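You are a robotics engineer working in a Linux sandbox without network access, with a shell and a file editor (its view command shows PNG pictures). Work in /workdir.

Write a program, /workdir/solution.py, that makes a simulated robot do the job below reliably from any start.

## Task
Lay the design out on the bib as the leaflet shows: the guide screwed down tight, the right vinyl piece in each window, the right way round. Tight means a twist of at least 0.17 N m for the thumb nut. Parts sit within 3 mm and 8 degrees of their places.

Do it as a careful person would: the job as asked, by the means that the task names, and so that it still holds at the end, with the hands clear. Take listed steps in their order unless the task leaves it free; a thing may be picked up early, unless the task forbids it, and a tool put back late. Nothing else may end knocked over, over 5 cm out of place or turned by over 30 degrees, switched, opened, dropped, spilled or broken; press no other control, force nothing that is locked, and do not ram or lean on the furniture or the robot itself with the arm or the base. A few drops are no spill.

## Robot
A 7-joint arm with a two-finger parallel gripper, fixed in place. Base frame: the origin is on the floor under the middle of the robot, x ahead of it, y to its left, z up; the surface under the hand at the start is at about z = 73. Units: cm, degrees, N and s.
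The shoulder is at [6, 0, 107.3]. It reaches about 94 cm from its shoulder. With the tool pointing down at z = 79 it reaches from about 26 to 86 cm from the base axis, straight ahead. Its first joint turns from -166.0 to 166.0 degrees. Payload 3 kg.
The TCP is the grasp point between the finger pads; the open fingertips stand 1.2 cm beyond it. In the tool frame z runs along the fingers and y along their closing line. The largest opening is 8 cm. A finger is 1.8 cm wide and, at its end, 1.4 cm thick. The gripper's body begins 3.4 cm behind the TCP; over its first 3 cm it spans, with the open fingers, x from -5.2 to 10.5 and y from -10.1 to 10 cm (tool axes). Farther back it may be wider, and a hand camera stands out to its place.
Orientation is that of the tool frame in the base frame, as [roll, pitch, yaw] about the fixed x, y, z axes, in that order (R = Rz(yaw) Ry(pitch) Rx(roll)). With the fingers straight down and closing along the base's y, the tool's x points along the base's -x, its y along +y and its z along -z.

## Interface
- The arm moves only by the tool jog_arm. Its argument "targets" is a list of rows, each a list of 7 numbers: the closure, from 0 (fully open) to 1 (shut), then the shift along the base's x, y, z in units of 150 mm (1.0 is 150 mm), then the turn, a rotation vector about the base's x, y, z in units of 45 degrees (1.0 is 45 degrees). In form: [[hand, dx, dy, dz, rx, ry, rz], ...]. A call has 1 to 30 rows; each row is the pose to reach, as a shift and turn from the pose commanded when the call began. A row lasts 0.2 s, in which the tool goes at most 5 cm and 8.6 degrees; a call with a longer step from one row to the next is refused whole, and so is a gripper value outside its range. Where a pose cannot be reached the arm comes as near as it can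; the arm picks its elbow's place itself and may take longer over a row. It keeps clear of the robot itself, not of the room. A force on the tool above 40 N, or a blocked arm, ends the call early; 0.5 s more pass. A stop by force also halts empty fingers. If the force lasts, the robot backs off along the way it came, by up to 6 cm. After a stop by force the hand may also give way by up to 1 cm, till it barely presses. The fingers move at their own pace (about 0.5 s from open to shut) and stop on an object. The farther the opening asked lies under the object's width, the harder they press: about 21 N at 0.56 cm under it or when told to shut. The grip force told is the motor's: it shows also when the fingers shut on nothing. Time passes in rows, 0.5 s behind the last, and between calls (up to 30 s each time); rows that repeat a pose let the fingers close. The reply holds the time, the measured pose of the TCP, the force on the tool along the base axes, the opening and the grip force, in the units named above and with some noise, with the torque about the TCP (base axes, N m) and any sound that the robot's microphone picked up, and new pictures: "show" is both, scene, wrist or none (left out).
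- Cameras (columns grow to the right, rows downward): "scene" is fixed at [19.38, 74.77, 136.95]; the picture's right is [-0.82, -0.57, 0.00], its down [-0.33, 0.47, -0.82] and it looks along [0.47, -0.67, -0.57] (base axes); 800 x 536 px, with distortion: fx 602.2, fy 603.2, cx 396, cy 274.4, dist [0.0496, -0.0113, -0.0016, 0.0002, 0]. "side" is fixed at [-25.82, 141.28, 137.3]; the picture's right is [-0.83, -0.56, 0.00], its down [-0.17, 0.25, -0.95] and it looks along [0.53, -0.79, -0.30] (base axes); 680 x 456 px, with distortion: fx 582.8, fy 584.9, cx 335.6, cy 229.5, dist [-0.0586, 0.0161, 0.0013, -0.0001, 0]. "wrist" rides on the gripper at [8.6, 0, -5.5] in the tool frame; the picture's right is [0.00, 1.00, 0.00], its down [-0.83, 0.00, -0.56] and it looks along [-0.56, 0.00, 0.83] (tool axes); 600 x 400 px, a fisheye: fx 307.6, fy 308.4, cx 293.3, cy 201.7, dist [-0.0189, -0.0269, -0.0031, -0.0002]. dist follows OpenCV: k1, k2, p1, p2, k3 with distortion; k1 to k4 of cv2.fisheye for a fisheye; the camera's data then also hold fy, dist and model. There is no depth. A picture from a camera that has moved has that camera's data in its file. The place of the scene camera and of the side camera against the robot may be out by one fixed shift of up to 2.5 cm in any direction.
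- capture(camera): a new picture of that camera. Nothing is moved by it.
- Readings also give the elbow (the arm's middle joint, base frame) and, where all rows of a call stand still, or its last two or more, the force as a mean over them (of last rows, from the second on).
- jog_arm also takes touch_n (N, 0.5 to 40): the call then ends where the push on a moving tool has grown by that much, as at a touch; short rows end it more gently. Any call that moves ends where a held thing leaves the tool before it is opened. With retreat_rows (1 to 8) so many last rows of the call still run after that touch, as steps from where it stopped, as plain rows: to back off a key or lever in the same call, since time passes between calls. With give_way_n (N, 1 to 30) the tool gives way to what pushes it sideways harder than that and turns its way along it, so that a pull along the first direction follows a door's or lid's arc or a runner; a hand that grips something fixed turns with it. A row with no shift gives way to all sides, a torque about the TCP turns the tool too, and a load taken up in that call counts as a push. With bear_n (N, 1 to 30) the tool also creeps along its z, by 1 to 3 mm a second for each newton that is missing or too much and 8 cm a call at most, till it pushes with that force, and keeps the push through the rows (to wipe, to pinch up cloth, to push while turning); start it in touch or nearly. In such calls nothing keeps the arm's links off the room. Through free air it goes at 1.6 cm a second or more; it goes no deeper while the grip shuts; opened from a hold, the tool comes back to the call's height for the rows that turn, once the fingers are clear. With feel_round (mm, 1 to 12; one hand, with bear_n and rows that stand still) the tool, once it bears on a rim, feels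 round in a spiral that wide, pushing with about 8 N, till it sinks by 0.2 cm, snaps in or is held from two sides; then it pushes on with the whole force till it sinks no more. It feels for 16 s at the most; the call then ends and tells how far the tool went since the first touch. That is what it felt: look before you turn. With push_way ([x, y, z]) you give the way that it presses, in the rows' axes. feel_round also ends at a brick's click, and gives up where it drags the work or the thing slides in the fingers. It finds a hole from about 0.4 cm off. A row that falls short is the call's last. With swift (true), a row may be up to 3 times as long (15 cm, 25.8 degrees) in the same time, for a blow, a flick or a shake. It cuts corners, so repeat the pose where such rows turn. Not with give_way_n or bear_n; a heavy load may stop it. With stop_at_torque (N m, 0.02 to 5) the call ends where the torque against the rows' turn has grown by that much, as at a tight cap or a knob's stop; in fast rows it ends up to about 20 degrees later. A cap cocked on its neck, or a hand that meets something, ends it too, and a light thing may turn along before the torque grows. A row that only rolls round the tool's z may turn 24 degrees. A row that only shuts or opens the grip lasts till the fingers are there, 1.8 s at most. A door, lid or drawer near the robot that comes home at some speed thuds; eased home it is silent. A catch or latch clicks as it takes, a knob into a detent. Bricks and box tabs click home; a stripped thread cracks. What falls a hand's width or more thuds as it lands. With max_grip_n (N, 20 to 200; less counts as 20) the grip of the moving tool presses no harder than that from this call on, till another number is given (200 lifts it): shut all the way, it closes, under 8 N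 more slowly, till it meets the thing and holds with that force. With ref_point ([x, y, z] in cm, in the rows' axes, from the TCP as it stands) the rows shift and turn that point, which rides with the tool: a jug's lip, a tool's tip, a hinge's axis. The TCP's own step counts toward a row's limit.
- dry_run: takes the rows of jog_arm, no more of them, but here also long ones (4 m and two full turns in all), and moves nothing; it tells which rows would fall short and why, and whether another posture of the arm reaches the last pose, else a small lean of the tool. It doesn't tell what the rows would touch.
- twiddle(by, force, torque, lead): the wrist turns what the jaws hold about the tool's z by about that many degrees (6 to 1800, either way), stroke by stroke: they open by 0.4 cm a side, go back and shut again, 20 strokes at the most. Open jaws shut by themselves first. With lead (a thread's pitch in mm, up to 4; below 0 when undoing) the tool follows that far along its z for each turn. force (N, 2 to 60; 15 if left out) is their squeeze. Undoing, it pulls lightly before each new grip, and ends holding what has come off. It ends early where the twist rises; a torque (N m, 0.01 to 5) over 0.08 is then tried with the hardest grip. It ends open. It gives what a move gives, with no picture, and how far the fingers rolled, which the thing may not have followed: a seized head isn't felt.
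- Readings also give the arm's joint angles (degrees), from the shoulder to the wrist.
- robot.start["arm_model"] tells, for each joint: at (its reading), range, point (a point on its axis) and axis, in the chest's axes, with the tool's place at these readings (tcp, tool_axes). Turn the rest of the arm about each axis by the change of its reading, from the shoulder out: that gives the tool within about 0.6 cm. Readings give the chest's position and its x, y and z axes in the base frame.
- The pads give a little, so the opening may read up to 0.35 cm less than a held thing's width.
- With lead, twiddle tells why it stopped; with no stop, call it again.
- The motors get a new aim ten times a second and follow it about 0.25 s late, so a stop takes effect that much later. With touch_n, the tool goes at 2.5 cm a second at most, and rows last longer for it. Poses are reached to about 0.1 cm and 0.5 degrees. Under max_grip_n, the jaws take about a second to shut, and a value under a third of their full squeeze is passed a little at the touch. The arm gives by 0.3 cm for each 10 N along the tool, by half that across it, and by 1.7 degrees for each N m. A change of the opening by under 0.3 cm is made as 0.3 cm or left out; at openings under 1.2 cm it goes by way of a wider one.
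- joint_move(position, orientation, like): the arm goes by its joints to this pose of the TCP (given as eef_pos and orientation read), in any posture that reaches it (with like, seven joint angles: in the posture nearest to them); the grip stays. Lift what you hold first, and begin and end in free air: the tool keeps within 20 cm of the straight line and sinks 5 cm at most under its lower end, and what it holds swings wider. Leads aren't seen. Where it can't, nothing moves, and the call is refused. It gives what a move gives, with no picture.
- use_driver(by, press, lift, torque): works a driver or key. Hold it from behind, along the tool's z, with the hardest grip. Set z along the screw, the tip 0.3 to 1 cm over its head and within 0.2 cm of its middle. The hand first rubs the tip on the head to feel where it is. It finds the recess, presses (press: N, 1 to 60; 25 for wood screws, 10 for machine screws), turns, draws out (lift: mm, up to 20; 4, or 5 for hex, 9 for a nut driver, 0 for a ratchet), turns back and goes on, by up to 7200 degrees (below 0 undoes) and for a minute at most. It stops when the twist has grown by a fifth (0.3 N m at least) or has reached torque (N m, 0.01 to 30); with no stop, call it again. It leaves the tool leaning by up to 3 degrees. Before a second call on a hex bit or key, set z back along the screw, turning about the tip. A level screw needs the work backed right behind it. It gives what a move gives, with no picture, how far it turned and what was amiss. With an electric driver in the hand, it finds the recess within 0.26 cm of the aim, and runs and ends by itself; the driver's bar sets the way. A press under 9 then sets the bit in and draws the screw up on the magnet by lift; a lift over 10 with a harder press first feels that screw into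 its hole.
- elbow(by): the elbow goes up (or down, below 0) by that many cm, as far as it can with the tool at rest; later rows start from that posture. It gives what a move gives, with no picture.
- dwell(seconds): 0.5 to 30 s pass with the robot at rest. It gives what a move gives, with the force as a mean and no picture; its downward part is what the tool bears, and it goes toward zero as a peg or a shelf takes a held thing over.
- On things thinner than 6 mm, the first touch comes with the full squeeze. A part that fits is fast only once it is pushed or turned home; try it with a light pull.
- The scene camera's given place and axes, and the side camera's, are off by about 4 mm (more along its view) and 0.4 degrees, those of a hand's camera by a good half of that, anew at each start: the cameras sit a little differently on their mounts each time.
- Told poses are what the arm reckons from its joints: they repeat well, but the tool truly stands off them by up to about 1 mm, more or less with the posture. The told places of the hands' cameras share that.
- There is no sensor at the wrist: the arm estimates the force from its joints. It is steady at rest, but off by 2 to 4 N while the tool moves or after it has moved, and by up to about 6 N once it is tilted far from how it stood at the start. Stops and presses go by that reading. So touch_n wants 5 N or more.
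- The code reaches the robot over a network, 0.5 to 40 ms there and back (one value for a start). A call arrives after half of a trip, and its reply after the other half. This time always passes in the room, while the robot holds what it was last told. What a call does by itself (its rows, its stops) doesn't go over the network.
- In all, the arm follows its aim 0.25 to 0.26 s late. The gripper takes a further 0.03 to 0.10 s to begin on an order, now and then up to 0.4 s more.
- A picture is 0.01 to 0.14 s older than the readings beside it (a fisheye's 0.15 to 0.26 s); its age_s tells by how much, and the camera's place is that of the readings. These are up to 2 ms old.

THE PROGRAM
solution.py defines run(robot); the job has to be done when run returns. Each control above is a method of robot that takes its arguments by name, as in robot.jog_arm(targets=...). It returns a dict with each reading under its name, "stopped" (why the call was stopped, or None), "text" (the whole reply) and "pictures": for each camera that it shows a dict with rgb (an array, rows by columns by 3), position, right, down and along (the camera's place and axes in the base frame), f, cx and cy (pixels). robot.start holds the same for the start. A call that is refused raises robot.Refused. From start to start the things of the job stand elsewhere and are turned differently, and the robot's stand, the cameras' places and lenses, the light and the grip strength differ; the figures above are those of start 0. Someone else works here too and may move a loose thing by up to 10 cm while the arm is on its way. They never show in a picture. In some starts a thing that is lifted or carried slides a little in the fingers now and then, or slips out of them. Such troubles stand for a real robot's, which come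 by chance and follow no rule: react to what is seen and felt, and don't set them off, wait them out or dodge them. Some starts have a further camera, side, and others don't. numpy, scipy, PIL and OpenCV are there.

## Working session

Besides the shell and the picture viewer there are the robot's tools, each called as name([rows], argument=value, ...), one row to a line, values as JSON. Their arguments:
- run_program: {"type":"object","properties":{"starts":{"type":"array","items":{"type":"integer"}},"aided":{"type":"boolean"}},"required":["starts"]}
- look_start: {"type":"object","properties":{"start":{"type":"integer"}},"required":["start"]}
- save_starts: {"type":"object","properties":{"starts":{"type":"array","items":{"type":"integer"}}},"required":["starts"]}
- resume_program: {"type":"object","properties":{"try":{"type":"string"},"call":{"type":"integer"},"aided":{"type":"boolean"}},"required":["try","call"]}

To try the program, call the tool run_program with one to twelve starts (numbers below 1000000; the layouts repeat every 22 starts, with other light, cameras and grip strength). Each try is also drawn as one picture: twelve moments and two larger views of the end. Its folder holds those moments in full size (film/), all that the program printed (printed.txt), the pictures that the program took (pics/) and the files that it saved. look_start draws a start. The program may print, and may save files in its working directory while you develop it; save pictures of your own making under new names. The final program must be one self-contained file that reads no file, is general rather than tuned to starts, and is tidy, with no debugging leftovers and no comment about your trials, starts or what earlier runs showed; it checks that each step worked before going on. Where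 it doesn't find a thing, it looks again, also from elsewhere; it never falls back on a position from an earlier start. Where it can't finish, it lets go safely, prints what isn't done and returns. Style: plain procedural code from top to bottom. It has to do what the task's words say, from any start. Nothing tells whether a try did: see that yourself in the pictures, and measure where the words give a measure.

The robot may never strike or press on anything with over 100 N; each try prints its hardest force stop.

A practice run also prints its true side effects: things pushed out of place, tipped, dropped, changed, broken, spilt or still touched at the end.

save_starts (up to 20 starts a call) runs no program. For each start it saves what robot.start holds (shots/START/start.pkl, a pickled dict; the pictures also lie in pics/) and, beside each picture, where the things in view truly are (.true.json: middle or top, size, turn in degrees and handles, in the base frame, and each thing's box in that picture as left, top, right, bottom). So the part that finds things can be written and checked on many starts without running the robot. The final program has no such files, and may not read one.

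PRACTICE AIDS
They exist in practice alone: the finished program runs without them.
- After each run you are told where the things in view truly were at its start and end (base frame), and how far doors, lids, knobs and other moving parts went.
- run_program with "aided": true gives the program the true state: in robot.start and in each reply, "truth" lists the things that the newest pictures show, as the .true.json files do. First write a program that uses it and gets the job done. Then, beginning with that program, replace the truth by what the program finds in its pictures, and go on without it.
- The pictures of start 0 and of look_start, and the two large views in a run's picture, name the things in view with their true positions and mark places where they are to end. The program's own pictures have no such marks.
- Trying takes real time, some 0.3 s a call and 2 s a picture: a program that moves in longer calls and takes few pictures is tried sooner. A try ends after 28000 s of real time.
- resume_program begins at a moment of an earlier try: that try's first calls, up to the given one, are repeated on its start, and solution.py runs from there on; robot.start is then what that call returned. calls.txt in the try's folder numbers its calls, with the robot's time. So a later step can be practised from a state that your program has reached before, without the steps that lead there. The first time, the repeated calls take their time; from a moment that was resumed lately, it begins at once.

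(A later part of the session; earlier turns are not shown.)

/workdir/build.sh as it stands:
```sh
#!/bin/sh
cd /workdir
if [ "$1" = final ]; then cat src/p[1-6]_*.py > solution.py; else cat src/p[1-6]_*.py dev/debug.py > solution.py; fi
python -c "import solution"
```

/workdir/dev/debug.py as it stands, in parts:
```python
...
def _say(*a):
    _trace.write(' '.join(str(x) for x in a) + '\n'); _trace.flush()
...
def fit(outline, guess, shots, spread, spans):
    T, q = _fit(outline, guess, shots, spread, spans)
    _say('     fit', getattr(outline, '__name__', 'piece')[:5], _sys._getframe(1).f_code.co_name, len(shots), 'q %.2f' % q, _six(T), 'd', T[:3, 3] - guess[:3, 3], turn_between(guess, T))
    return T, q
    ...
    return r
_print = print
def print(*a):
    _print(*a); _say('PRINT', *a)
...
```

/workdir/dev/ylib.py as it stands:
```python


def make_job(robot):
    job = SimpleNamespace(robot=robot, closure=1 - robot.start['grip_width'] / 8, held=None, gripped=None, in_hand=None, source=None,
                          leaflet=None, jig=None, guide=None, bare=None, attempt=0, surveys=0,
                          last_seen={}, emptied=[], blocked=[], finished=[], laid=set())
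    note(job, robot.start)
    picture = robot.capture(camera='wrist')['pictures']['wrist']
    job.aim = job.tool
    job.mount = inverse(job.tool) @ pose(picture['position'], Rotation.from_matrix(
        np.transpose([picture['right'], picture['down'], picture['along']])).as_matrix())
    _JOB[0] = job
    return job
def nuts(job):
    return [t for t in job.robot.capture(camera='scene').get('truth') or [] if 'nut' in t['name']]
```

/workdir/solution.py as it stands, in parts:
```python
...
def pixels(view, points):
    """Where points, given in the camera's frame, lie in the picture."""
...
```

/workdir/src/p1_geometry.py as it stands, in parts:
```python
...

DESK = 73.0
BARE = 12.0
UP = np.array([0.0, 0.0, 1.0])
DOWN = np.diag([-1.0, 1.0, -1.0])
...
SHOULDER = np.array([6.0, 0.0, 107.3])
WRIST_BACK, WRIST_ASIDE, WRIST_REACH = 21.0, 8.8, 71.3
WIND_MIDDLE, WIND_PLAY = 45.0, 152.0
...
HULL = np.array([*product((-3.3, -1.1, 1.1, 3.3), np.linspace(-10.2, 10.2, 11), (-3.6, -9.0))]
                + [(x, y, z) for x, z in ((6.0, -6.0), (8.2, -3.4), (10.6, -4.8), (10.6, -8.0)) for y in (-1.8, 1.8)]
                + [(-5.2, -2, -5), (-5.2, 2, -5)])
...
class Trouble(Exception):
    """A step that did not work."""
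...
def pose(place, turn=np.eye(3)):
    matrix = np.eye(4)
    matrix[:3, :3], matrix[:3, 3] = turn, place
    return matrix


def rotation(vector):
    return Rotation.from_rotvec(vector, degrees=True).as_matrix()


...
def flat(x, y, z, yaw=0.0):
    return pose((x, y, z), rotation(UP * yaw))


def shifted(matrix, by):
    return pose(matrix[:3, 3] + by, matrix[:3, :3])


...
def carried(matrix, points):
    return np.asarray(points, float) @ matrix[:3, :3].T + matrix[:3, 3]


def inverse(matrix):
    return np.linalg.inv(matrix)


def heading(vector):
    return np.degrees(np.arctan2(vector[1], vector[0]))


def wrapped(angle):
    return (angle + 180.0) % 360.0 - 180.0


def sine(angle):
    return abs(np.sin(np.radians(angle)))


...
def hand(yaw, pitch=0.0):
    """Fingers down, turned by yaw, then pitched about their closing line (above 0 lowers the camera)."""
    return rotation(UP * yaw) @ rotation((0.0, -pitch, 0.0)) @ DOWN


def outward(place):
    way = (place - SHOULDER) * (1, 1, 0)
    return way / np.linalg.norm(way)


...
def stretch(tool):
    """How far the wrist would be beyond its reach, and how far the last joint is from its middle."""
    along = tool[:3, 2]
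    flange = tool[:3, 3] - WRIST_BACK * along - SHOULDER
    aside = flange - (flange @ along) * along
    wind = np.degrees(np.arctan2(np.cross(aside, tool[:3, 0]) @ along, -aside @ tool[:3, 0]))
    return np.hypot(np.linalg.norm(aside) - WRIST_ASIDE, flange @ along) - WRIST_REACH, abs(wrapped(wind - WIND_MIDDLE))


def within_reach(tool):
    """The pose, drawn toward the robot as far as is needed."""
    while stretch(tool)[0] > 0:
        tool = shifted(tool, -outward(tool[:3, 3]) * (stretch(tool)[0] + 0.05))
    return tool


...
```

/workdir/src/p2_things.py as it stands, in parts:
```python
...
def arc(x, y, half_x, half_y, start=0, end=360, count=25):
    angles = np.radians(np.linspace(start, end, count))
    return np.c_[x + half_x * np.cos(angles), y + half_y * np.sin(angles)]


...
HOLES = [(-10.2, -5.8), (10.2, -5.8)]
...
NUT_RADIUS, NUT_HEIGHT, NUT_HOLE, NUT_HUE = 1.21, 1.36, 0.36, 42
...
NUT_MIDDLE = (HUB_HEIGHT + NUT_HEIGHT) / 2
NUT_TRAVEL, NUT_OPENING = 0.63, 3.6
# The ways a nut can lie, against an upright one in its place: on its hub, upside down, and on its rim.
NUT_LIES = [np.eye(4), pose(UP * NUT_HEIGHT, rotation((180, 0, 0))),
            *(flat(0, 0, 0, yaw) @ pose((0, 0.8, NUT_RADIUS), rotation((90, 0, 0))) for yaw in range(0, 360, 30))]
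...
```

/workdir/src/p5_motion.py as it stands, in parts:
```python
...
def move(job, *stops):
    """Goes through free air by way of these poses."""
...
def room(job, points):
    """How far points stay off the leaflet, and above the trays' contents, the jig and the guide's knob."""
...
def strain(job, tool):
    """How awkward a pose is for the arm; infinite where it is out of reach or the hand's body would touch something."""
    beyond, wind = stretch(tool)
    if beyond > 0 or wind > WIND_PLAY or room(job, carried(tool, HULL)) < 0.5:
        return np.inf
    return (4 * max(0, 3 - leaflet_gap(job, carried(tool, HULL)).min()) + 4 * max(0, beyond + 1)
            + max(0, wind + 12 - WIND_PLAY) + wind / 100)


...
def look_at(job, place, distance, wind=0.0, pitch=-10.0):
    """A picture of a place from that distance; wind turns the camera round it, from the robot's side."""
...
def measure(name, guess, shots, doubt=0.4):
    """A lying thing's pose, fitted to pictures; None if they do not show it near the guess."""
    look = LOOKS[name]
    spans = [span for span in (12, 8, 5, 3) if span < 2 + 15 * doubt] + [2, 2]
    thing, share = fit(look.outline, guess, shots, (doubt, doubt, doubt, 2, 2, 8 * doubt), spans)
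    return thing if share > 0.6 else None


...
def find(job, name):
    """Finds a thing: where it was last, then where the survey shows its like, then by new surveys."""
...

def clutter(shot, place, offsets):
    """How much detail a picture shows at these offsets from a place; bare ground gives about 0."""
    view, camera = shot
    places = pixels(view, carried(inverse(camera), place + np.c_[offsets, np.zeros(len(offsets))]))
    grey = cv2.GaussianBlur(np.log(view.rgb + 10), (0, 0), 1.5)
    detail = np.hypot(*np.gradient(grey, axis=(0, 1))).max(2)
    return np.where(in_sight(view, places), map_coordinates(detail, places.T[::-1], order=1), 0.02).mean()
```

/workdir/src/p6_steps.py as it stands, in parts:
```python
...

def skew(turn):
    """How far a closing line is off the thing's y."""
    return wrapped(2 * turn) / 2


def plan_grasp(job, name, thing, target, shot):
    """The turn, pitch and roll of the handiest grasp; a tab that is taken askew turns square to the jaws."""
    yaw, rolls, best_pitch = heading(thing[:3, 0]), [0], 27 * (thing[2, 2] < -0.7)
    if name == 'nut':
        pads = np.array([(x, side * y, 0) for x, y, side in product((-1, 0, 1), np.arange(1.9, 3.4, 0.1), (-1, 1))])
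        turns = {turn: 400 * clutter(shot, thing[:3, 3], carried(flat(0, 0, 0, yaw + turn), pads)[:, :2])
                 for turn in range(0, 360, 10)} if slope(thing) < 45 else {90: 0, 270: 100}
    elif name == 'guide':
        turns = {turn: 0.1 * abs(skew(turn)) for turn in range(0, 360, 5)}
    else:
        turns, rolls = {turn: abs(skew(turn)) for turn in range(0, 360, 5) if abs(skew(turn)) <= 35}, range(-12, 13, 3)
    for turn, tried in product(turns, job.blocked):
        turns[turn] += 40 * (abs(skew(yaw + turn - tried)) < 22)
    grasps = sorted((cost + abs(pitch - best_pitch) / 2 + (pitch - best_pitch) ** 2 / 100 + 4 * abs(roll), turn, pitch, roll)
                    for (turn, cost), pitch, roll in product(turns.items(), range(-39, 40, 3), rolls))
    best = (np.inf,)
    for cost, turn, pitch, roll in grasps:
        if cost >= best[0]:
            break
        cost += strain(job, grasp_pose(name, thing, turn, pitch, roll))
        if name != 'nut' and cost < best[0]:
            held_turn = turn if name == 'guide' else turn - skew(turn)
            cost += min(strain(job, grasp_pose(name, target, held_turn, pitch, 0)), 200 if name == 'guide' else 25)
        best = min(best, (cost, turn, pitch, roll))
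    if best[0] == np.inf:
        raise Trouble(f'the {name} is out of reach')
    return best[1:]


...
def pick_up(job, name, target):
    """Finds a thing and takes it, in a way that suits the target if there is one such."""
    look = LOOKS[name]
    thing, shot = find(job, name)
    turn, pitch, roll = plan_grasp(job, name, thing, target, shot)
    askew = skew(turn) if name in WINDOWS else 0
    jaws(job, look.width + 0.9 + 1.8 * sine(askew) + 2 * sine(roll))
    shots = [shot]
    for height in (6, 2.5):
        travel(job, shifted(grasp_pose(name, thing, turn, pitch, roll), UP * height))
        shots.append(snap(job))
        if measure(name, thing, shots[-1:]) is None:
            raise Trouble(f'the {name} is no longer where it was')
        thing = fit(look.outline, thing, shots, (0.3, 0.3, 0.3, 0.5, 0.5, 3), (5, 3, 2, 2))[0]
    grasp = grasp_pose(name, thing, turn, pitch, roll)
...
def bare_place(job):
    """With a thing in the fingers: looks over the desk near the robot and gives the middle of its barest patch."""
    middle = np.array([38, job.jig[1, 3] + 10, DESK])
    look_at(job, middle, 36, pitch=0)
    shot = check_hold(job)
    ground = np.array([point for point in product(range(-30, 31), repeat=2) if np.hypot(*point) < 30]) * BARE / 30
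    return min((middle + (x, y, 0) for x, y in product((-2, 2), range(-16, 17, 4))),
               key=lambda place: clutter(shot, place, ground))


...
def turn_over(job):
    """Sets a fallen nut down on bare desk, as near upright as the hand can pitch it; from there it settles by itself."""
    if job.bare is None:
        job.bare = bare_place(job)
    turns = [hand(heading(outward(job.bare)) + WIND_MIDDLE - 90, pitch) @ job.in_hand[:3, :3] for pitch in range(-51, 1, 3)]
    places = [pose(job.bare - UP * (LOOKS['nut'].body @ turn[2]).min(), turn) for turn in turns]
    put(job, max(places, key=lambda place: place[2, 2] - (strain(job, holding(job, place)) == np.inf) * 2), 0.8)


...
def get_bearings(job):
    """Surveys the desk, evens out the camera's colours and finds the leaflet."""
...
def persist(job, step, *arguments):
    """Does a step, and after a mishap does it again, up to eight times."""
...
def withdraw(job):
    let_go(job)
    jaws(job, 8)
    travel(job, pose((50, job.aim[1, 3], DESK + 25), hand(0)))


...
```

```bash
cd /workdir && python - <<'EOF'
import re
def sub(path, old, new):
    s = open(path).read()
    assert s.count(old) == 1, (path, old, s.count(old))
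    open(path, 'w').write(s.replace(old, new))

sub('src/p1_geometry.py', "DESK = 73.0\nBARE = 12.0\n", "# The desk's height, and the radius of a bare patch on it that has room for the pitched hand.\nDESK, BARE = 73.0, 12.0\n")
sub('src/p2_things.py', """# The ways a nut can lie, against an upright one in its place: on its hub, upside down, and on its rim.
""", """NUT_FLIP = pose(UP * 2 * NUT_MIDDLE, rotation((0, 180, 0)))
# The ways a nut can lie, against an upright one in its place: on its hub, upside down, and on its rim.
""")
sub('src/p5_motion.py', '''def clutter(shot, place, offsets):
    """How much detail a picture shows at these offsets from a place; bare ground gives about 0."""
    view, camera = shot
    places = pixels(view, carried(inverse(camera), place + np.c_[offsets, np.zeros(len(offsets))]))
''', '''def clutter(shot, points):
    """How much detail a picture shows at these points; bare ground gives about 0."""
    view, camera = shot
    places = pixels(view, carried(inverse(camera), points))
''')
open('src/p5_motion.py', 'a').write('''

def tell_ends(job, nut, shot):
    """Looks closely at one end of a nut, which is plain unless it has the hub; gives the nut's pose."""
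    middle = carried(nut, UP * NUT_MIDDLE)
    wind = WIND_MIDDLE + skew(heading(nut[:3, 0]) + 90 - heading(outward(middle)) - WIND_MIDDLE)
    _, camera = close = look_at(job, middle, 13, wind, 12)
    if (camera[:3, 3] - middle) @ nut[:3, 2] < 0:
        nut = nut @ NUT_FLIP
    nut = fit(nut_outline, nut, [shot, close], (0.4, 0.4, 0.4, 2, 2, 5), (8, 5, 3, 2, 2))[0]
    ring = [(x, y, NUT_HEIGHT) for radius in (0.7, 0.75, 0.8) for x, y in arc(0, 0, radius, radius)]
    nut = measure('nut', nut @ NUT_FLIP if clutter(close, carried(nut, ring)) > 0.045 else nut, [shot, close])
    if nut is None:
        raise Trouble('the nut is no longer where it was')
    return nut
''')
sub('src/p6_steps.py', '''def skew(turn):
    """How far a closing line is off the thing's y."""
    return wrapped(2 * turn) / 2


''', '')
sub('src/p1_geometry.py', '''def sine(angle):''', '''def skew(angle):
    """The same angle for a line, which has no front or back."""
    return wrapped(2 * angle) / 2


def sine(angle):''')
sub('src/p6_steps.py', "400 * clutter(shot, thing[:3, 3], carried(flat(0, 0, 0, yaw + turn), pads)[:, :2])", "400 * clutter(shot, carried(flat(*thing[:3, 3], yaw + turn), pads))")
sub('src/p6_steps.py', '''    thing, shot = find(job, name)
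    turn, pitch''', '''    thing, shot = find(job, name)
    if name == 'nut':
        thing = tell_ends(job, thing, shot)
    turn, pitch''')
sub('src/p6_steps.py', '''    ground = np.array([point for point in product(range(-30, 31), repeat=2) if np.hypot(*point) < 30]) * BARE / 30
''', '''    ground = np.array([(x, y, 0) for x, y in product(range(-30, 31), repeat=2) if np.hypot(x, y) < 30]) * BARE / 30
''')
sub('src/p6_steps.py', "key=lambda place: clutter(shot, place, ground))", "key=lambda place: clutter(shot, place + ground))")
sub('src/p6_steps.py', '''    grasps = sorted((cost + abs(pitch - best_pitch) / 2 + (pitch - best_pitch) ** 2 / 100 + 4 * abs(roll), turn, pitch, roll)
''', '''    pitches = {pitch: abs(pitch - best_pitch) / 2 + (pitch - best_pitch) ** 2 / 100 for pitch in range(-39, 40, 3)}
    grasps = sorted((turns[turn] + pitches[pitch] + 4 * abs(roll), turn, pitch, roll)
''')
sub('src/p6_steps.py', "for (turn, cost), pitch, roll in product(turns.items(), range(-39, 40, 3), rolls))", "for turn, pitch, roll in product(turns, pitches, rolls))")
sub('src/p6_steps.py', '''    """Sets a fallen nut down on bare desk, as near upright as the hand can pitch it; from there it settles by itself."""''',
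 '''    """Sets a fallen nut down on bare desk, as near upright as the hand can pitch it, and lets it settle."""''')
sub('src/p6_steps.py', '''    turns = [hand(heading(outward(job.bare)) + WIND_MIDDLE - 90, pitch) @ job.in_hand[:3, :3] for pitch in range(-51, 1, 3)]
''', '''    yaw = heading(outward(job.bare)) + WIND_MIDDLE - 90
    turns = [hand(yaw, pitch) @ job.in_hand[:3, :3] for pitch in range(-51, 1, 3)]
''')
sub('dev/debug.py', "_print = print\n", '''_clutter = clutter
def clutter(shot, points):
    r = _clutter(shot, points)
    if _sys._getframe(1).f_code.co_name == 'tell_ends': _say('  RING %.3f' % r)
    return r
_print = print
''')
EOF
cat dev/ylib.py > dev/y3.py; cat >> dev/y3.py <<'EOF'
def _run(robot):
    job = make_job(robot)
    move(job, shifted(job.aim, UP * 10))
    get_bearings(job); job.jig = flat(70.9, 9.8, DESK, -87); persist(job, calibrate)
    job.guide = flat(72.2, 9.87, DESK + 2.78, -87)
    print(nuts(job))
    for hole in HOLES:
        persist(job, fasten, hole)
        print(nuts(job))
    withdraw(job)
EOF
./build.sh && cat dev/y3.py >> solution.py && python -c "import solution"; awk 'length>120' src/*.py; sed -n 110,135p runs/043_start2201/calls.txt | cut -c1-160; cat runs/043_start2201/printed.txt
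```

```text
110 215.0 s jog_arm
111 215.1 s capture
112 216.7 s jog_arm
113 218.2 s jog_arm
114 218.2 s capture
115 220.2 s jog_arm
116 224.4 s jog_arm
117 226.1 s jog_arm
118 227.7 s jog_arm
119 227.7 s capture
120 229.0 s jog_arm
121 230.5 s jog_arm
122 232.4 s jog_arm
123 236.8 s jog_arm
124 238.3 s jog_arm
125 238.4 s capture
126 242.7 s jog_arm
127 242.8 s capture
128 244.6 s jog_arm
129 246.2 s jog_arm
130 248.7 s jog_arm
131 248.7 s capture
132 251.0 s jog_arm
133 255.3 s jog_arm
134 256.9 s jog_arm
135 256.9 s capture
Mishap: the nut is not in the fingers.
Mishap: the nut is nowhere to be seen.
Mishap: the nut is nowhere to be seen.
Mishap: the nut is nowhere to be seen.
Mishap: the nut is nowhere to be seen.
Mishap: the nut is nowhere to be seen.
Mishap: the nut is nowhere to be seen.
Mishap: the nut is nowhere to be seen.
Mishap: the nut is nowhere to be seen.
Stopped, as it went wrong eight times. Not done: nut 2, the L, the U, the C, the K, the Y, the flower, the heart, the diamond, the last look
```

resume_program(try="runs/043_start2201", call=122, aided=true)

```text
start 2201: the program ran to its end; ended at 1048 s after 265 calls; force stops 0; side effects: none; picture: runs/049_start2201/film.png
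truly, at the start (base frame, cm): pressing jig middle [70.9, 9.8, 75.0], turned -87.0 degrees; vinyl letter middle [42.1, -11.8, 74.0], turned -77.0 degrees; vinyl letter middle [49.7, -10.4, 74.0], turned -177.0 degrees; vinyl heart motif middle [67.4, -13.6, 74.5], turned 103.0 degrees; vinyl letter middle [75.7, -13.4, 74.5], turned 13.0 degrees; vinyl letter middle [75.2, -33.1, 74.5], turned -45.0 degrees; vinyl diamond motif middle [83.2, -29.7, 74.5], turned -148.0 degrees; vinyl letter middle [72.0, -21.5, 74.5], turned 155.0 degrees; vinyl flower motif middle [78.2, -19.9, 74.5], turned 47.0 degrees; placement guide middle [69.7, 46.4, 75.0], turned 178.0 degrees; thumb nut middle [61.0, 32.8, 74.2], turned 138.0 degrees; thumb nut middle [74.2, 33.9, 74.2], turned 88.0 degrees; guide tray middle [69.6, 43.3, 73.6], turned -92.0 degrees
truly, at the end (base frame, cm): pressing jig middle [70.8, 9.8, 75.0], turned -87.0 degrees; vinyl letter middle [42.1, -11.8, 74.0], turned -77.0 degrees; vinyl letter middle [49.7, -10.4, 74.0], turned -177.0 degrees; vinyl heart motif middle [67.4, -13.6, 74.5], turned 103.0 degrees; vinyl letter middle [75.7, -13.4, 74.5], turned 13.0 degrees; vinyl letter middle [75.2, -33.1, 74.5], turned -45.0 degrees; vinyl diamond motif middle [83.2, -29.7, 74.5], turned -148.0 degrees; vinyl letter middle [72.0, -21.5, 74.5], turned 155.0 degrees; vinyl flower motif middle [78.2, -19.9, 74.5], turned 47.0 degrees; placement guide middle [72.3, 9.8, 76.9], turned -87.0 degrees; thumb nut middle [65.8, 19.7, 76.5], turned 89.0 degrees; thumb nut middle [66.9, -0.7, 76.5], turned -154.0 degrees; vinyl star motif middle [59.2, -23.0, 74.5], turned -98.0 degrees; transfer tray middle [70.0, -23.0, 73.6], turned -90.0 degrees; vinyl ring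 motif middle [66.4, -30.2, 74.5], turned -85.0 degrees
[{'name': 'thumb nut', 'centre': [61.0, 32.8, 74.2], 'size': [2.5, 2.5, 1.4], 'yaw': 138.0, 'tilt': 0, 'foot_top_z': [73.5, 74.9]}, {'name': 'thumb nut', 'centre': [75.8, 33.8, 74.8], 'size': [2.5, 2.5, 1.4], 'yaw': 84.0, 'tilt': 90, 'foot_top_z': [73.5, 76.0]}]
[{'name': 'thumb nut', 'centre': [65.8, 19.7, 76.5], 'size': [2.5, 2.5, 1.4], 'yaw': 88.0, 'tilt': 0, 'foot_top_z': [75.8, 77.2]}, {'name': 'thumb nut', 'centre': [75.8, 33.8, 74.8], 'size': [2.5, 2.5, 1.4], 'yaw': 84.0, 'tilt': 90, 'foot_top_z': [73.5, 76.0]}]
[{'name': 'thumb nut', 'centre': [65.8, 19.7, 76.5], 'size': [2.5, 2.5, 1.4], 'yaw': 89.0, 'tilt': 0, 'foot_top_z': [75.8, 77.2]}, {'name': 'thumb nut', 'centre': [66.9, -0.7, 76.5], 'size': [2.5, 2.5, 1.4], 'yaw': -154.0, 'tilt': 0, 'foot_top_z': [75.8, 77.2]}]
```

```bash
cd /workdir && grep -nE "RING|PLAN|PRINT|==|!!|tell_ends|turn_over|bare_place" runs/049_start2201/trace.txt | cut -c1-220
```

```text
11:== calibrate () call 28 clock 282.1
32:PRINT [{'name': 'thumb nut', 'centre': [61.0, 32.8, 74.2], 'size': [2.5, 2.5, 1.4], 'yaw': 138.0, 'tilt': 0, 'foot_top_z': [73.5, 74.9]}, {'name': 'thumb nut', 'centre': [75.8, 33.8, 74.8], 'size': [2.5, 2.5, 1.4], 'y
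33:== fasten ((-10.2, -5.8),) call 63 clock 346.1
55:#20 call 76 _run>fasten>take_nut>pick_up>tell_ends>look_at [  61.1    34.45   80.74 -179.9    12.1   -90.8 ] w 8.0 q3 8.2
56:     fit nut_o tell_ends 2 q 0.87 [  61.06   32.82   73.55   -1.45    1.5  -179.62] d [-0.25 -0.13  0.26] [-3.92  7.8   0.65]
57:  RING 0.010
59:  PLAN nut (270, 0, 0)
108:PRINT [{'name': 'thumb nut', 'centre': [65.8, 19.7, 76.5], 'size': [2.5, 2.5, 1.4], 'yaw': 88.0, 'tilt': 0, 'foot_top_z': [75.8, 77.2]}, {'name': 'thumb nut', 'centre': [75.8, 33.8, 74.8], 'size': [2.5, 2.5, 1.4], 'y
109:== fasten ((10.2, -5.8),) call 141 clock 652.2
131:#33 call 154 _run>fasten>take_nut>pick_up>tell_ends>look_at [  77.85   33.81   81.03 -179.7    12.2   175.6 ] w 7.96 q3 -2.5
132:     fit nut_o tell_ends 2 q 0.79 [ 76.83  33.7   74.92  91.18  -0.   -95.83] d [-0.24 -0.1   0.49] [-0.22 -2.35 -0.99]
133:  RING 0.103
135:  PLAN nut (90, 0, 0)
148:#37 call 173 _run>fasten>take_nut>turn_over>bare_place>look_at [  31.9    15.96   99.79 -179.9    -0.1  -148.3 ] w 2.38 q3 6.2
149:#38 call 174 _run>fasten>take_nut>turn_over>bare_place>check_hold [  31.9    15.96   99.79 -179.9    -0.1  -148.3 ] w 2.38 q3 6.2
152:#39 call 177 _run>fasten>take_nut>turn_over>put>check_hold [  40.04    3.68   77.03 -179.8   -47.9   141.1 ] w 2.38 q3 -11.3
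156:#40 call 179 _run>fasten>take_nut>turn_over>put>check_hold [  40.01    3.65   75.49 -179.8   -47.9   141.1 ] w 2.38 q3 -12.1
177:#42 call 190 _run>fasten>take_nut>pick_up>tell_ends>look_at [ 40.04   5.47  80.28 180.    11.8  -90.  ] w 8.0 q3 -5.1
178:     fit nut_o tell_ends 2 q 0.81 [40.01  3.85 73.05  0.5  -1.48  0.57] d [-0.21 -0.04  0.23] [-1.22  5.82  0.13]
179:  RING 0.014
181:  PLAN nut (50, 0, 0)
202:  !! call 210 _run>fasten>put>creep>creep stopped in row 7: the force on the tool changed by as much a [ 0.02 -0.02  0.53] None w 2.41 [-18.5   1.4]
211:  !! call 215 _run>fasten>put>creep>creep stopped in row 9: the force on the tool changed by as much a [-0.03  0.04  0.01] None w 2.41 [-18.5   1.3]
241:PRINT [{'name': 'thumb nut', 'centre': [65.8, 19.7, 76.5], 'size': [2.5, 2.5, 1.4], 'yaw': 89.0, 'tilt': 0, 'foot_top_z': [75.8, 77.2]}, {'name': 'thumb nut', 'centre': [66.9, -0.7, 76.5], 'size': [2.5, 2.5, 1.4], 'y
```

```bash
cd /workdir && tail -3 runs/048_start2201/calls.txt; head -3 runs/048_start2201/calls.txt; wc -l runs/048_start2201/calls.txt;  cat runs/048_start2201/printed.txt | cut -c1-300
```

```text
259 494.4 s jog_arm
260 494.5 s capture
261 494.5 s capture
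1 1.6 s jog_arm
2 3.1 s jog_arm
3 8.3 s jog_arm
261 runs/048_start2201/calls.txt
[[ 0.08 -0.95 -0.31 76.26]
 [ 1.    0.07  0.02 33.78]
 [ 0.   -0.31  0.95 75.54]
 [ 0.    0.    0.    1.  ]]
[inf, inf, np.float64(0.7554124431059412), np.float64(0.7578555290524603), np.float64(0.7610506073472881), np.float64(0.7650316505697871), np.float64(0.7698411902490769), np.float64(0.7755311318243712), np.float64(0.7821637402603204), np.float64(0.7898128047109751), np.float64(0.7985649847393367), n
[40.   3.8 73. ] []
[40.   3.8 73. ] []
```

resume_program(try="runs/048_start2201", call=261, aided=true)

```text
start 2201: the program crashed; ended at 501 s after 7 calls; force stops 0; side effects: none; picture: runs/050_start2201/film.png
truly, at the start (base frame, cm): pressing jig middle [70.9, 9.8, 75.0], turned -87.0 degrees; vinyl letter middle [42.1, -11.8, 74.0], turned -77.0 degrees; vinyl letter middle [49.7, -10.4, 74.0], turned -177.0 degrees; vinyl heart motif middle [67.4, -13.6, 74.5], turned 103.0 degrees; vinyl letter middle [75.7, -13.4, 74.5], turned 13.0 degrees; vinyl letter middle [75.2, -33.1, 74.5], turned -45.0 degrees; vinyl diamond motif middle [83.2, -29.7, 74.5], turned -148.0 degrees; vinyl letter middle [72.0, -21.5, 74.5], turned 155.0 degrees; vinyl flower motif middle [78.2, -19.9, 74.5], turned 47.0 degrees; placement guide middle [69.7, 46.4, 75.0], turned 178.0 degrees; thumb nut middle [61.0, 32.8, 74.2], turned 138.0 degrees; thumb nut middle [74.2, 33.9, 74.2], turned 88.0 degrees; guide tray middle [69.6, 43.3, 73.6], turned -92.0 degrees
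truly, at the end (base frame, cm): pressing jig middle [70.9, 9.8, 75.0], turned -87.0 degrees; vinyl letter middle [42.1, -11.8, 74.0], turned -77.0 degrees; vinyl letter middle [49.7, -10.4, 74.0], turned -177.0 degrees; vinyl heart motif middle [67.4, -13.6, 74.5], turned 103.0 degrees; vinyl letter middle [75.7, -13.4, 74.5], turned 13.0 degrees; vinyl letter middle [75.2, -33.1, 74.5], turned -45.0 degrees; vinyl diamond motif middle [83.2, -29.7, 74.5], turned -148.0 degrees; vinyl letter middle [72.0, -21.5, 74.5], turned 155.0 degrees; vinyl flower motif middle [78.2, -19.9, 74.5], turned 47.0 degrees; placement guide middle [72.3, 9.8, 76.9], turned -87.0 degrees; thumb nut middle [61.0, 32.8, 74.2], turned 138.0 degrees; thumb nut middle [40.9, 2.9, 73.7], turned 57.0 degrees; vinyl star motif middle [59.2, -23.0, 74.5], turned -98.0 degrees
Traceback (most recent call last):
  File "solution.py", line 1296, in run
    _run(_Spy(robot))
    ~~~~^^^^^^^^^^^^^
  File "solution.py", line 1318, in _run
    get_bearings(job); job.jig = flat(70.9, 9.8, DESK, -87); persist(job, calibrate)
    ~~~~~~~~~~~~^^^^^
  File "solution.py", line 1005, in get_bearings
    survey(job)
    ~~~~~~^^^^^
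  File "solution.py", line 715, in survey
    straighten(job)
    ~~~~~~~~~~^^^^^
  File "solution.py", line 683, in straighten
    travel(job, pose(SHOULDER * (1, 1, 0) + 56 * way + (DESK + 21) * UP, hand(heading(way) + WIND_MIDDLE)))
    ~~~~~~^^^^^^^^^^^^^^^^^^^^^^^^^^^^^^^^^^^^^^^^^^^^^^^^^^^^^^^^^^^^^^^^^^^^^^^^^^^^^^^^^^^^^^^^^^^^^^^^^
  File "solution.py", line 672, in travel
    move(job, *stops)
    ~~~~^^^^^^^^^^^^^
  File "solution.py", line 606, in move
    raise Trouble('the arm does not get there')
<run_path>.Trouble: the arm does not get there
```

```bash
cd /workdir && cat runs/050_start2201/trace.txt | cut -c1-260; tail -12 runs/048_start2201/trace.txt | cut -c1-250
```

```text
  !! call 2 _run>move None [ 0.   -0.05 -4.46] None w 8.0 [-59.1 134.4]
  TEXT ["out of reach, approached as far as the arm can: row 3 (row 3: the arm would meet the robot's body; short by 1.1 cm and 0.0 degrees)"]
  !! call 3 _run>move None [ 0.02  0.05 -0.18] [-0.93, -1.77, 0.0] w 8.0 [-59.1 134.4]
  !! call 4 _run>get_bearings>survey>jaws>jaws None [ 0.02  0.05 -0.18] [-1.22, -1.85, -0.03] w 8.0 [-59.1 134.4]
  !! call 5 _run>get_bearings>survey>straighten>travel>move None [ 0.02  0.05 -5.03] None w 8.0 [-59.3 134.5]
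  TEXT ['out of reach, approached as far as the arm can: row 1 (row 1: joint 1 at its end (1 is at the shoulder); short by 2.4 cm and 0.0 degrees)']
  !! call 6 _run>get_bearings>survey>straighten>travel>move None [ 0.02  0.05 -5.03] None w 8.0 [-59.3 134.5]
  TEXT ["out of reach, approached as far as the arm can: row 1 (row 1: the arm would meet the robot's body; short by 2.5 cm and 0.0 degrees)"]
  !! call 7 _run>get_bearings>survey>straighten>travel>move None [ 0.02  0.05 -5.03] None w 8.0 [-59.3 134.5]
  TEXT ["out of reach, approached as far as the arm can: row 1 (row 1: the arm would meet the robot's body; short by 2.5 cm and 0.0 degrees)"]
END clock 501.0 mount [  8.63  -0.08  -5.54 -34.26  -0.01  90.01]
#29 call 115 _run>look_at [  40.56    5.38   83.43 -179.9    -5.   -113.7 ] w 8.0 q3 2.9
#30 call 117 _run>look_at [ 41.08   2.53  83.43 179.7   -4.8  126.2 ] w 8.0 q3 1.2
#31 call 121 _run>look_at [ 37.59   4.77  83.29 180.    -9.9  -23.7 ] w 8.0 q3 -2.2
#32 call 124 _run>look_at [  42.43    4.18   79.96  179.7     0.1  -173.5 ] w 8.0 q3 0.9
#33 call 126 _run>look_at [ 39.62   6.3   79.93 179.8    0.   -83.6 ] w 8.0 q3 16.8
#34 call 129 _run>look_at [  43.79    4.32   77.23  179.8     0.2  -173.8 ] w 8.0 q3 0.6
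#35 call 131 _run>look_at [ 39.5    7.59  77.28 180.     0.1  -83.8 ] w 8.0 q3 9.7
#36 call 134 _run>look_at [  45.27    4.47   79.15  179.7   -26.   -173.6 ] w 8.0 q3 10.6
#37 call 136 _run>look_at [ 39.31   9.15  79.12 179.9  -25.7  -83.8 ] w 8.0 q3 12.0
#38 call 138 _run>look_at [ 34.72   3.13  79.14 179.9  -25.9    6.3 ] w 8.0 q3 54.4
PRINT [40.   3.8 73. ] []
END clock 494.4 mount [  8.63  -0.08  -5.57 -34.14   0.22  89.98]
```

```bash
cd /workdir && python - <<'EOF'
def sub(path, old, new):
    s = open(path).read()
    assert s.count(old) == 1, (path, old, s.count(old))
    open(path, 'w').write(s.replace(old, new))
sub('src/p1_geometry.py', "WRIST_BACK, WRIST_ASIDE, WRIST_REACH = 21.0, 8.8, 71.3", "WRIST_BACK, WRIST_ASIDE, WRIST_NEAR, WRIST_FAR = 21.0, 8.8, 18.0, 71.3")
sub('src/p1_geometry.py', '''"""How far the wrist would be beyond its reach, and how far the last joint is from its middle."""''', '''"""How far the wrist would be from the shoulder, and how far the last joint from its middle."""''')
sub('src/p1_geometry.py', "flange @ along) - WRIST_REACH, abs(", "flange @ along), abs(")
sub('src/p1_geometry.py', '''    """The pose, drawn toward the robot as far as is needed."""
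    while stretch(tool)[0] > 0:
        tool = shifted(tool, -outward(tool[:3, 3]) * (stretch(tool)[0] + 0.05))
''', '''    """The pose, shifted toward the robot or away from it as far as is needed."""
    while not WRIST_NEAR <= stretch(tool)[0] <= WRIST_FAR:
        span = stretch(tool)[0]
        tool = shifted(tool, outward(tool[:3, 3]) * (np.clip(span, WRIST_NEAR + 0.05, WRIST_FAR - 0.05) - span))
''')
sub('src/p5_motion.py', '''    beyond, wind = stretch(tool)
    if beyond > 0 or wind > WIND_PLAY or room(job, carried(tool, HULL)) < 0.5:''', '''    span, wind = stretch(tool)
    if not WRIST_NEAR <= span <= WRIST_FAR or wind > WIND_PLAY or room(job, carried(tool, HULL)) < 0.5:''')
sub('src/p5_motion.py', "4 * max(0, beyond + 1)", "4 * max(0, span + 1 - WRIST_FAR)")
EOF
grep -n "WRIST_REACH\|stretch(" src/*.py dev/debug.py | cut -c1-170
./build.sh; cat > dev/t54.py <<'EOF'
import sys, glob, pickle, re
sys.path.insert(0, '/workdir')
import numpy as np, solution as S
from scipy.spatial.transform import Rotation
rows=[]
for f in sorted(glob.glob('/workdir/runs/04[1249]_*/trace.txt')):
    for l in open(f):
        m = re.match(r'#\d+ call \d+ (\S+) \[(.*?)\]', l)
        if m:
            v = np.array(m.group(2).split(), float)
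            T = S.pose(v[:3], Rotation.from_euler('xyz', v[3:], degrees=True).as_matrix())
            rows.append((S.stretch(T)[0], f.split('/')[-2], m.group(1), v))
rows.sort(key=lambda r: r[0])
for r in rows[:8]: print(r)
EOF
cd dev && python t54.py
```

```text
src/p1_geometry.py:131:def stretch(tool):
src/p1_geometry.py:142:    while not WRIST_NEAR <= stretch(tool)[0] <= WRIST_FAR:
src/p1_geometry.py:143:        span = stretch(tool)[0]
src/p5_motion.py:85:    span, wind = stretch(tool)
dev/debug.py:43:        if r or np.linalg.norm(e) > .15: _say('  !! call', job.robot.n, _stack(), r and r[:60], e, job.reading.get('mean force'), 'w', job.reading['grip_w
(np.float64(25.524770358141197), '049_start2201', '_run>fasten>take_nut>turn_over>bare_place>look_at', array([  31.9 ,   15.96,   99.79, -179.9 ,   -0.1 , -148.3 ]))
(np.float64(25.524770358141197), '049_start2201', '_run>fasten>take_nut>turn_over>bare_place>check_hold', array([  31.9 ,   15.96,   99.79, -179.9 ,   -0.1 , -148.3 ]))
(np.float64(26.04104185589727), '049_start2201', '_run>fasten>take_nut>pick_up', array([  39.97,    3.92,   80.64,  179.9 ,    0.  , -129.5 ]))
(np.float64(26.08088463434002), '049_start2201', '_run>fasten>take_nut>pick_up>tell_ends>look_at', array([ 40.04,   5.47,  80.28, 180.  ,  11.8 , -90.  ]))
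(np.float64(27.01142457691995), '049_start2201', '_run>fasten>take_nut>pick_up', array([  39.99,    3.88,   77.2 ,  179.9 ,    0.  , -129.5 ]))
(np.float64(27.393944099296398), '049_start2201', '_run>fasten>take_nut>pick_up>check_hold', array([  40.02,    3.9 ,   76.2 ,  179.9 ,    0.  , -129.5 ]))
(np.float64(29.00710397112561), '041_start206', 'lay_piece>pick_up', array([ 38.95, -17.54,  81.12, 179.9 ,   0.  , -50.9 ]))
(np.float64(29.037657360291156), '044_start2208', 'lay_piece>pick_up', array([  38.95,  -17.56,   81.1 , -180.  ,    0.1 ,  -51.  ]))
```

```bash
cd /workdir && ./build.sh && cat dev/y3.py >> solution.py && python -c "import solution"; sed -n 230,240p runs/048_start2201/calls.txt
```

```text
230 431.5 s jog_arm
231 431.5 s capture
232 433.9 s jog_arm
233 436.9 s jog_arm
234 438.4 s joint_move
235 441.1 s jog_arm
236 443.5 s jog_arm
237 443.5 s capture
238 448.5 s jog_arm
239 448.5 s capture
240 455.1 s jog_arm
```

resume_program(try="runs/048_start2201", call=261, aided=true)

```text
start 2201: the program crashed; ended at 493 s after 2 calls; force stops 0; side effects: none; picture: runs/051_start2201/film.png
truly, at the start (base frame, cm): pressing jig middle [70.9, 9.8, 75.0], turned -87.0 degrees; vinyl letter middle [42.1, -11.8, 74.0], turned -77.0 degrees; vinyl letter middle [49.7, -10.4, 74.0], turned -177.0 degrees; vinyl heart motif middle [67.4, -13.6, 74.5], turned 103.0 degrees; vinyl letter middle [75.7, -13.4, 74.5], turned 13.0 degrees; vinyl letter middle [75.2, -33.1, 74.5], turned -45.0 degrees; vinyl diamond motif middle [83.2, -29.7, 74.5], turned -148.0 degrees; vinyl letter middle [72.0, -21.5, 74.5], turned 155.0 degrees; vinyl flower motif middle [78.2, -19.9, 74.5], turned 47.0 degrees; placement guide middle [69.7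, 46.4, 75.0], turned 178.0 degrees; thumb nut middle [61.0, 32.8, 74.2], turned 138.0 degrees; thumb nut middle [74.2, 33.9, 74.2], turned 88.0 degrees; guide tray middle [69.6, 43.3, 73.6], turned -92.0 degrees
truly, at the end (base frame, cm): pressing jig middle [70.9, 9.8, 75.0], turned -87.0 degrees; vinyl letter middle [42.1, -11.8, 74.0], turned -77.0 degrees; vinyl letter middle [49.7, -10.4, 74.0], turned -177.0 degrees; vinyl heart motif middle [67.4, -13.6, 74.5], turned 103.0 degrees; vinyl letter middle [75.7, -13.4, 74.5], turned 13.0 degrees; vinyl letter middle [75.2, -33.1, 74.5], turned -45.0 degrees; vinyl diamond motif middle [83.2, -29.7, 74.5], turned -148.0 degrees; vinyl letter middle [72.0, -21.5, 74.5], turned 155.0 degrees; vinyl flower motif middle [78.2, -19.9, 74.5], turned 47.0 degrees; placement guide middle [72.3, 9.8, 76.9], turned -87.0 degrees; thumb nut middle [61.0, 32.8, 74.2], turned 138.0 degrees; thumb nut middle [40.9, 2.9, 73.7], turned 57.0 degrees; vinyl star motif middle [59.2, -23.0, 74.5], turned -98.0 degrees; transfer tray middle [70.0, -23.0, 73.6], turned -90.0 degrees
Traceback (most recent call last):
  File "solution.py", line 1297, in run
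    _run(_Spy(robot))
    ~~~~^^^^^^^^^^^^^
  File "solution.py", line 1318, in _run
    move(job, shifted(job.aim, UP * 10))
    ~~~~^^^^^^^^^^^^^^^^^^^^^^^^^^^^^^^^
  File "solution.py", line 604, in move
    if not np.allclose(job.aim, goal) and follow(job, route(job.aim, goal, 3.0 if job.held else 4.5)[:26]):
                                          ~~~~~~^^^^^^^^^^^^^^^^^^^^^^^^^^^^^^^^^^^^^^^^^^^^^^^^^^^^^^^^^^
  File "solution.py", line 1258, in follow
    r = _follow(job, poses, **o)
  File "solution.py", line 585, in follow
    note(job, job.robot.jog_arm(targets=np.array(rows).tolist(), **options))
              ~~~~~~~~~~~~~~~~~^^^^^^^^^^^^^^^^^^^^^^^^^^^^^^^^^^^^^^^^^^^^
  File "solution.py", line 1239, in call
    s.last = getattr(s.r, k)(**a)
             ~~~~~~~~~~~~~~~^^^^^
Refused: row 5 steps farther than a row can; nothing moved
```

resume_program(try="runs/048_start2201", call=237, aided=true)

```text
start 2201: the program ran to its end; ended at 1629 s after 464 calls; force stops 2, the hardest at 90 N; side effects: none; picture: runs/052_start2201/film.png
truly, at the start (base frame, cm): pressing jig middle [70.9, 9.8, 75.0], turned -87.0 degrees; vinyl letter middle [42.1, -11.8, 74.0], turned -77.0 degrees; vinyl letter middle [49.7, -10.4, 74.0], turned -177.0 degrees; vinyl heart motif middle [67.4, -13.6, 74.5], turned 103.0 degrees; vinyl letter middle [75.7, -13.4, 74.5], turned 13.0 degrees; vinyl letter middle [75.2, -33.1, 74.5], turned -45.0 degrees; vinyl diamond motif middle [83.2, -29.7, 74.5], turned -148.0 degrees; vinyl letter middle [72.0, -21.5, 74.5], turned 155.0 degrees; vinyl flower motif middle [78.2, -19.9, 74.5], turned 47.0 degrees; placement guide middle [69.7, 46.4, 75.0], turned 178.0 degrees; thumb nut middle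 [61.0, 32.8, 74.2], turned 138.0 degrees; thumb nut middle [74.2, 33.9, 74.2], turned 88.0 degrees; guide tray middle [69.6, 43.3, 73.6], turned -92.0 degrees
truly, at the end (base frame, cm): pressing jig middle [70.7, 9.8, 75.0], turned -87.0 degrees; vinyl letter middle [42.1, -11.8, 74.0], turned -77.0 degrees; vinyl letter middle [49.7, -10.4, 74.0], turned -177.0 degrees; vinyl heart motif middle [67.4, -13.6, 74.5], turned 103.0 degrees; vinyl letter middle [75.7, -13.4, 74.5], turned 13.0 degrees; vinyl letter middle [75.2, -33.1, 74.5], turned -45.0 degrees; vinyl diamond motif middle [83.2, -29.7, 74.5], turned -148.0 degrees; vinyl letter middle [72.0, -21.5, 74.5], turned 155.0 degrees; vinyl flower motif middle [78.2, -19.9, 74.5], turned 47.0 degrees; placement guide middle [72.2, 9.8, 76.9], turned -87.0 degrees; thumb nut middle [65.7, 19.7, 76.5], turned 100.0 degrees; thumb nut middle [66.8, -0.7, 76.5], turned 99.0 degrees; vinyl star motif middle [59.2, -23.0, 74.5], turned -98.0 degrees; transfer tray middle [70.0, -23.0, 73.6], turned -90.0 degrees; vinyl ring motif middle [66.4, -30.2, 74.5], turned -85.0 degrees
[{'name': 'thumb nut', 'centre': [61.0, 32.8, 74.2], 'size': [2.5, 2.5, 1.4], 'yaw': 138.0, 'tilt': 0, 'foot_top_z': [73.5, 74.9]}, {'name': 'thumb nut', 'centre': [78.1, 33.5, 74.2], 'size': [2.5, 2.5, 1.4], 'yaw': 38.0, 'tilt': 180, 'foot_top_z': [73.5, 74.9]}]
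Mishap: the nut is not in the fingers.
Mishap: the nut is no longer where it was.
Mishap: the nut is no longer where it was.
Mishap: the nut is no longer where it was.
Mishap: the nut is no longer where it was.
[{'name': 'thumb nut', 'centre': [65.8, 19.7, 76.5], 'size': [2.5, 2.5, 1.4], 'yaw': 101.0, 'tilt': 0, 'foot_top_z': [75.8, 77.2]}, {'name': 'thumb nut', 'centre': [39.8, 4.1, 74.3], 'size': [2.5, 2.5, 1.4], 'yaw': 53.0, 'tilt': 90, 'foot_top_z': [72.7, 75.8]}]
[{'name': 'thumb nut', 'centre': [65.7, 19.7, 76.5], 'size': [2.5, 2.5, 1.4], 'yaw': 100.0, 'tilt': 0, 'foot_top_z': [75.8, 77.2]}, {'name': 'thumb nut', 'centre': [66.8, -0.7, 76.5], 'size': [2.5, 2.5, 1.4], 'yaw': 99.0, 'tilt': 0, 'foot_top_z': [75.8, 77.2]}]
```

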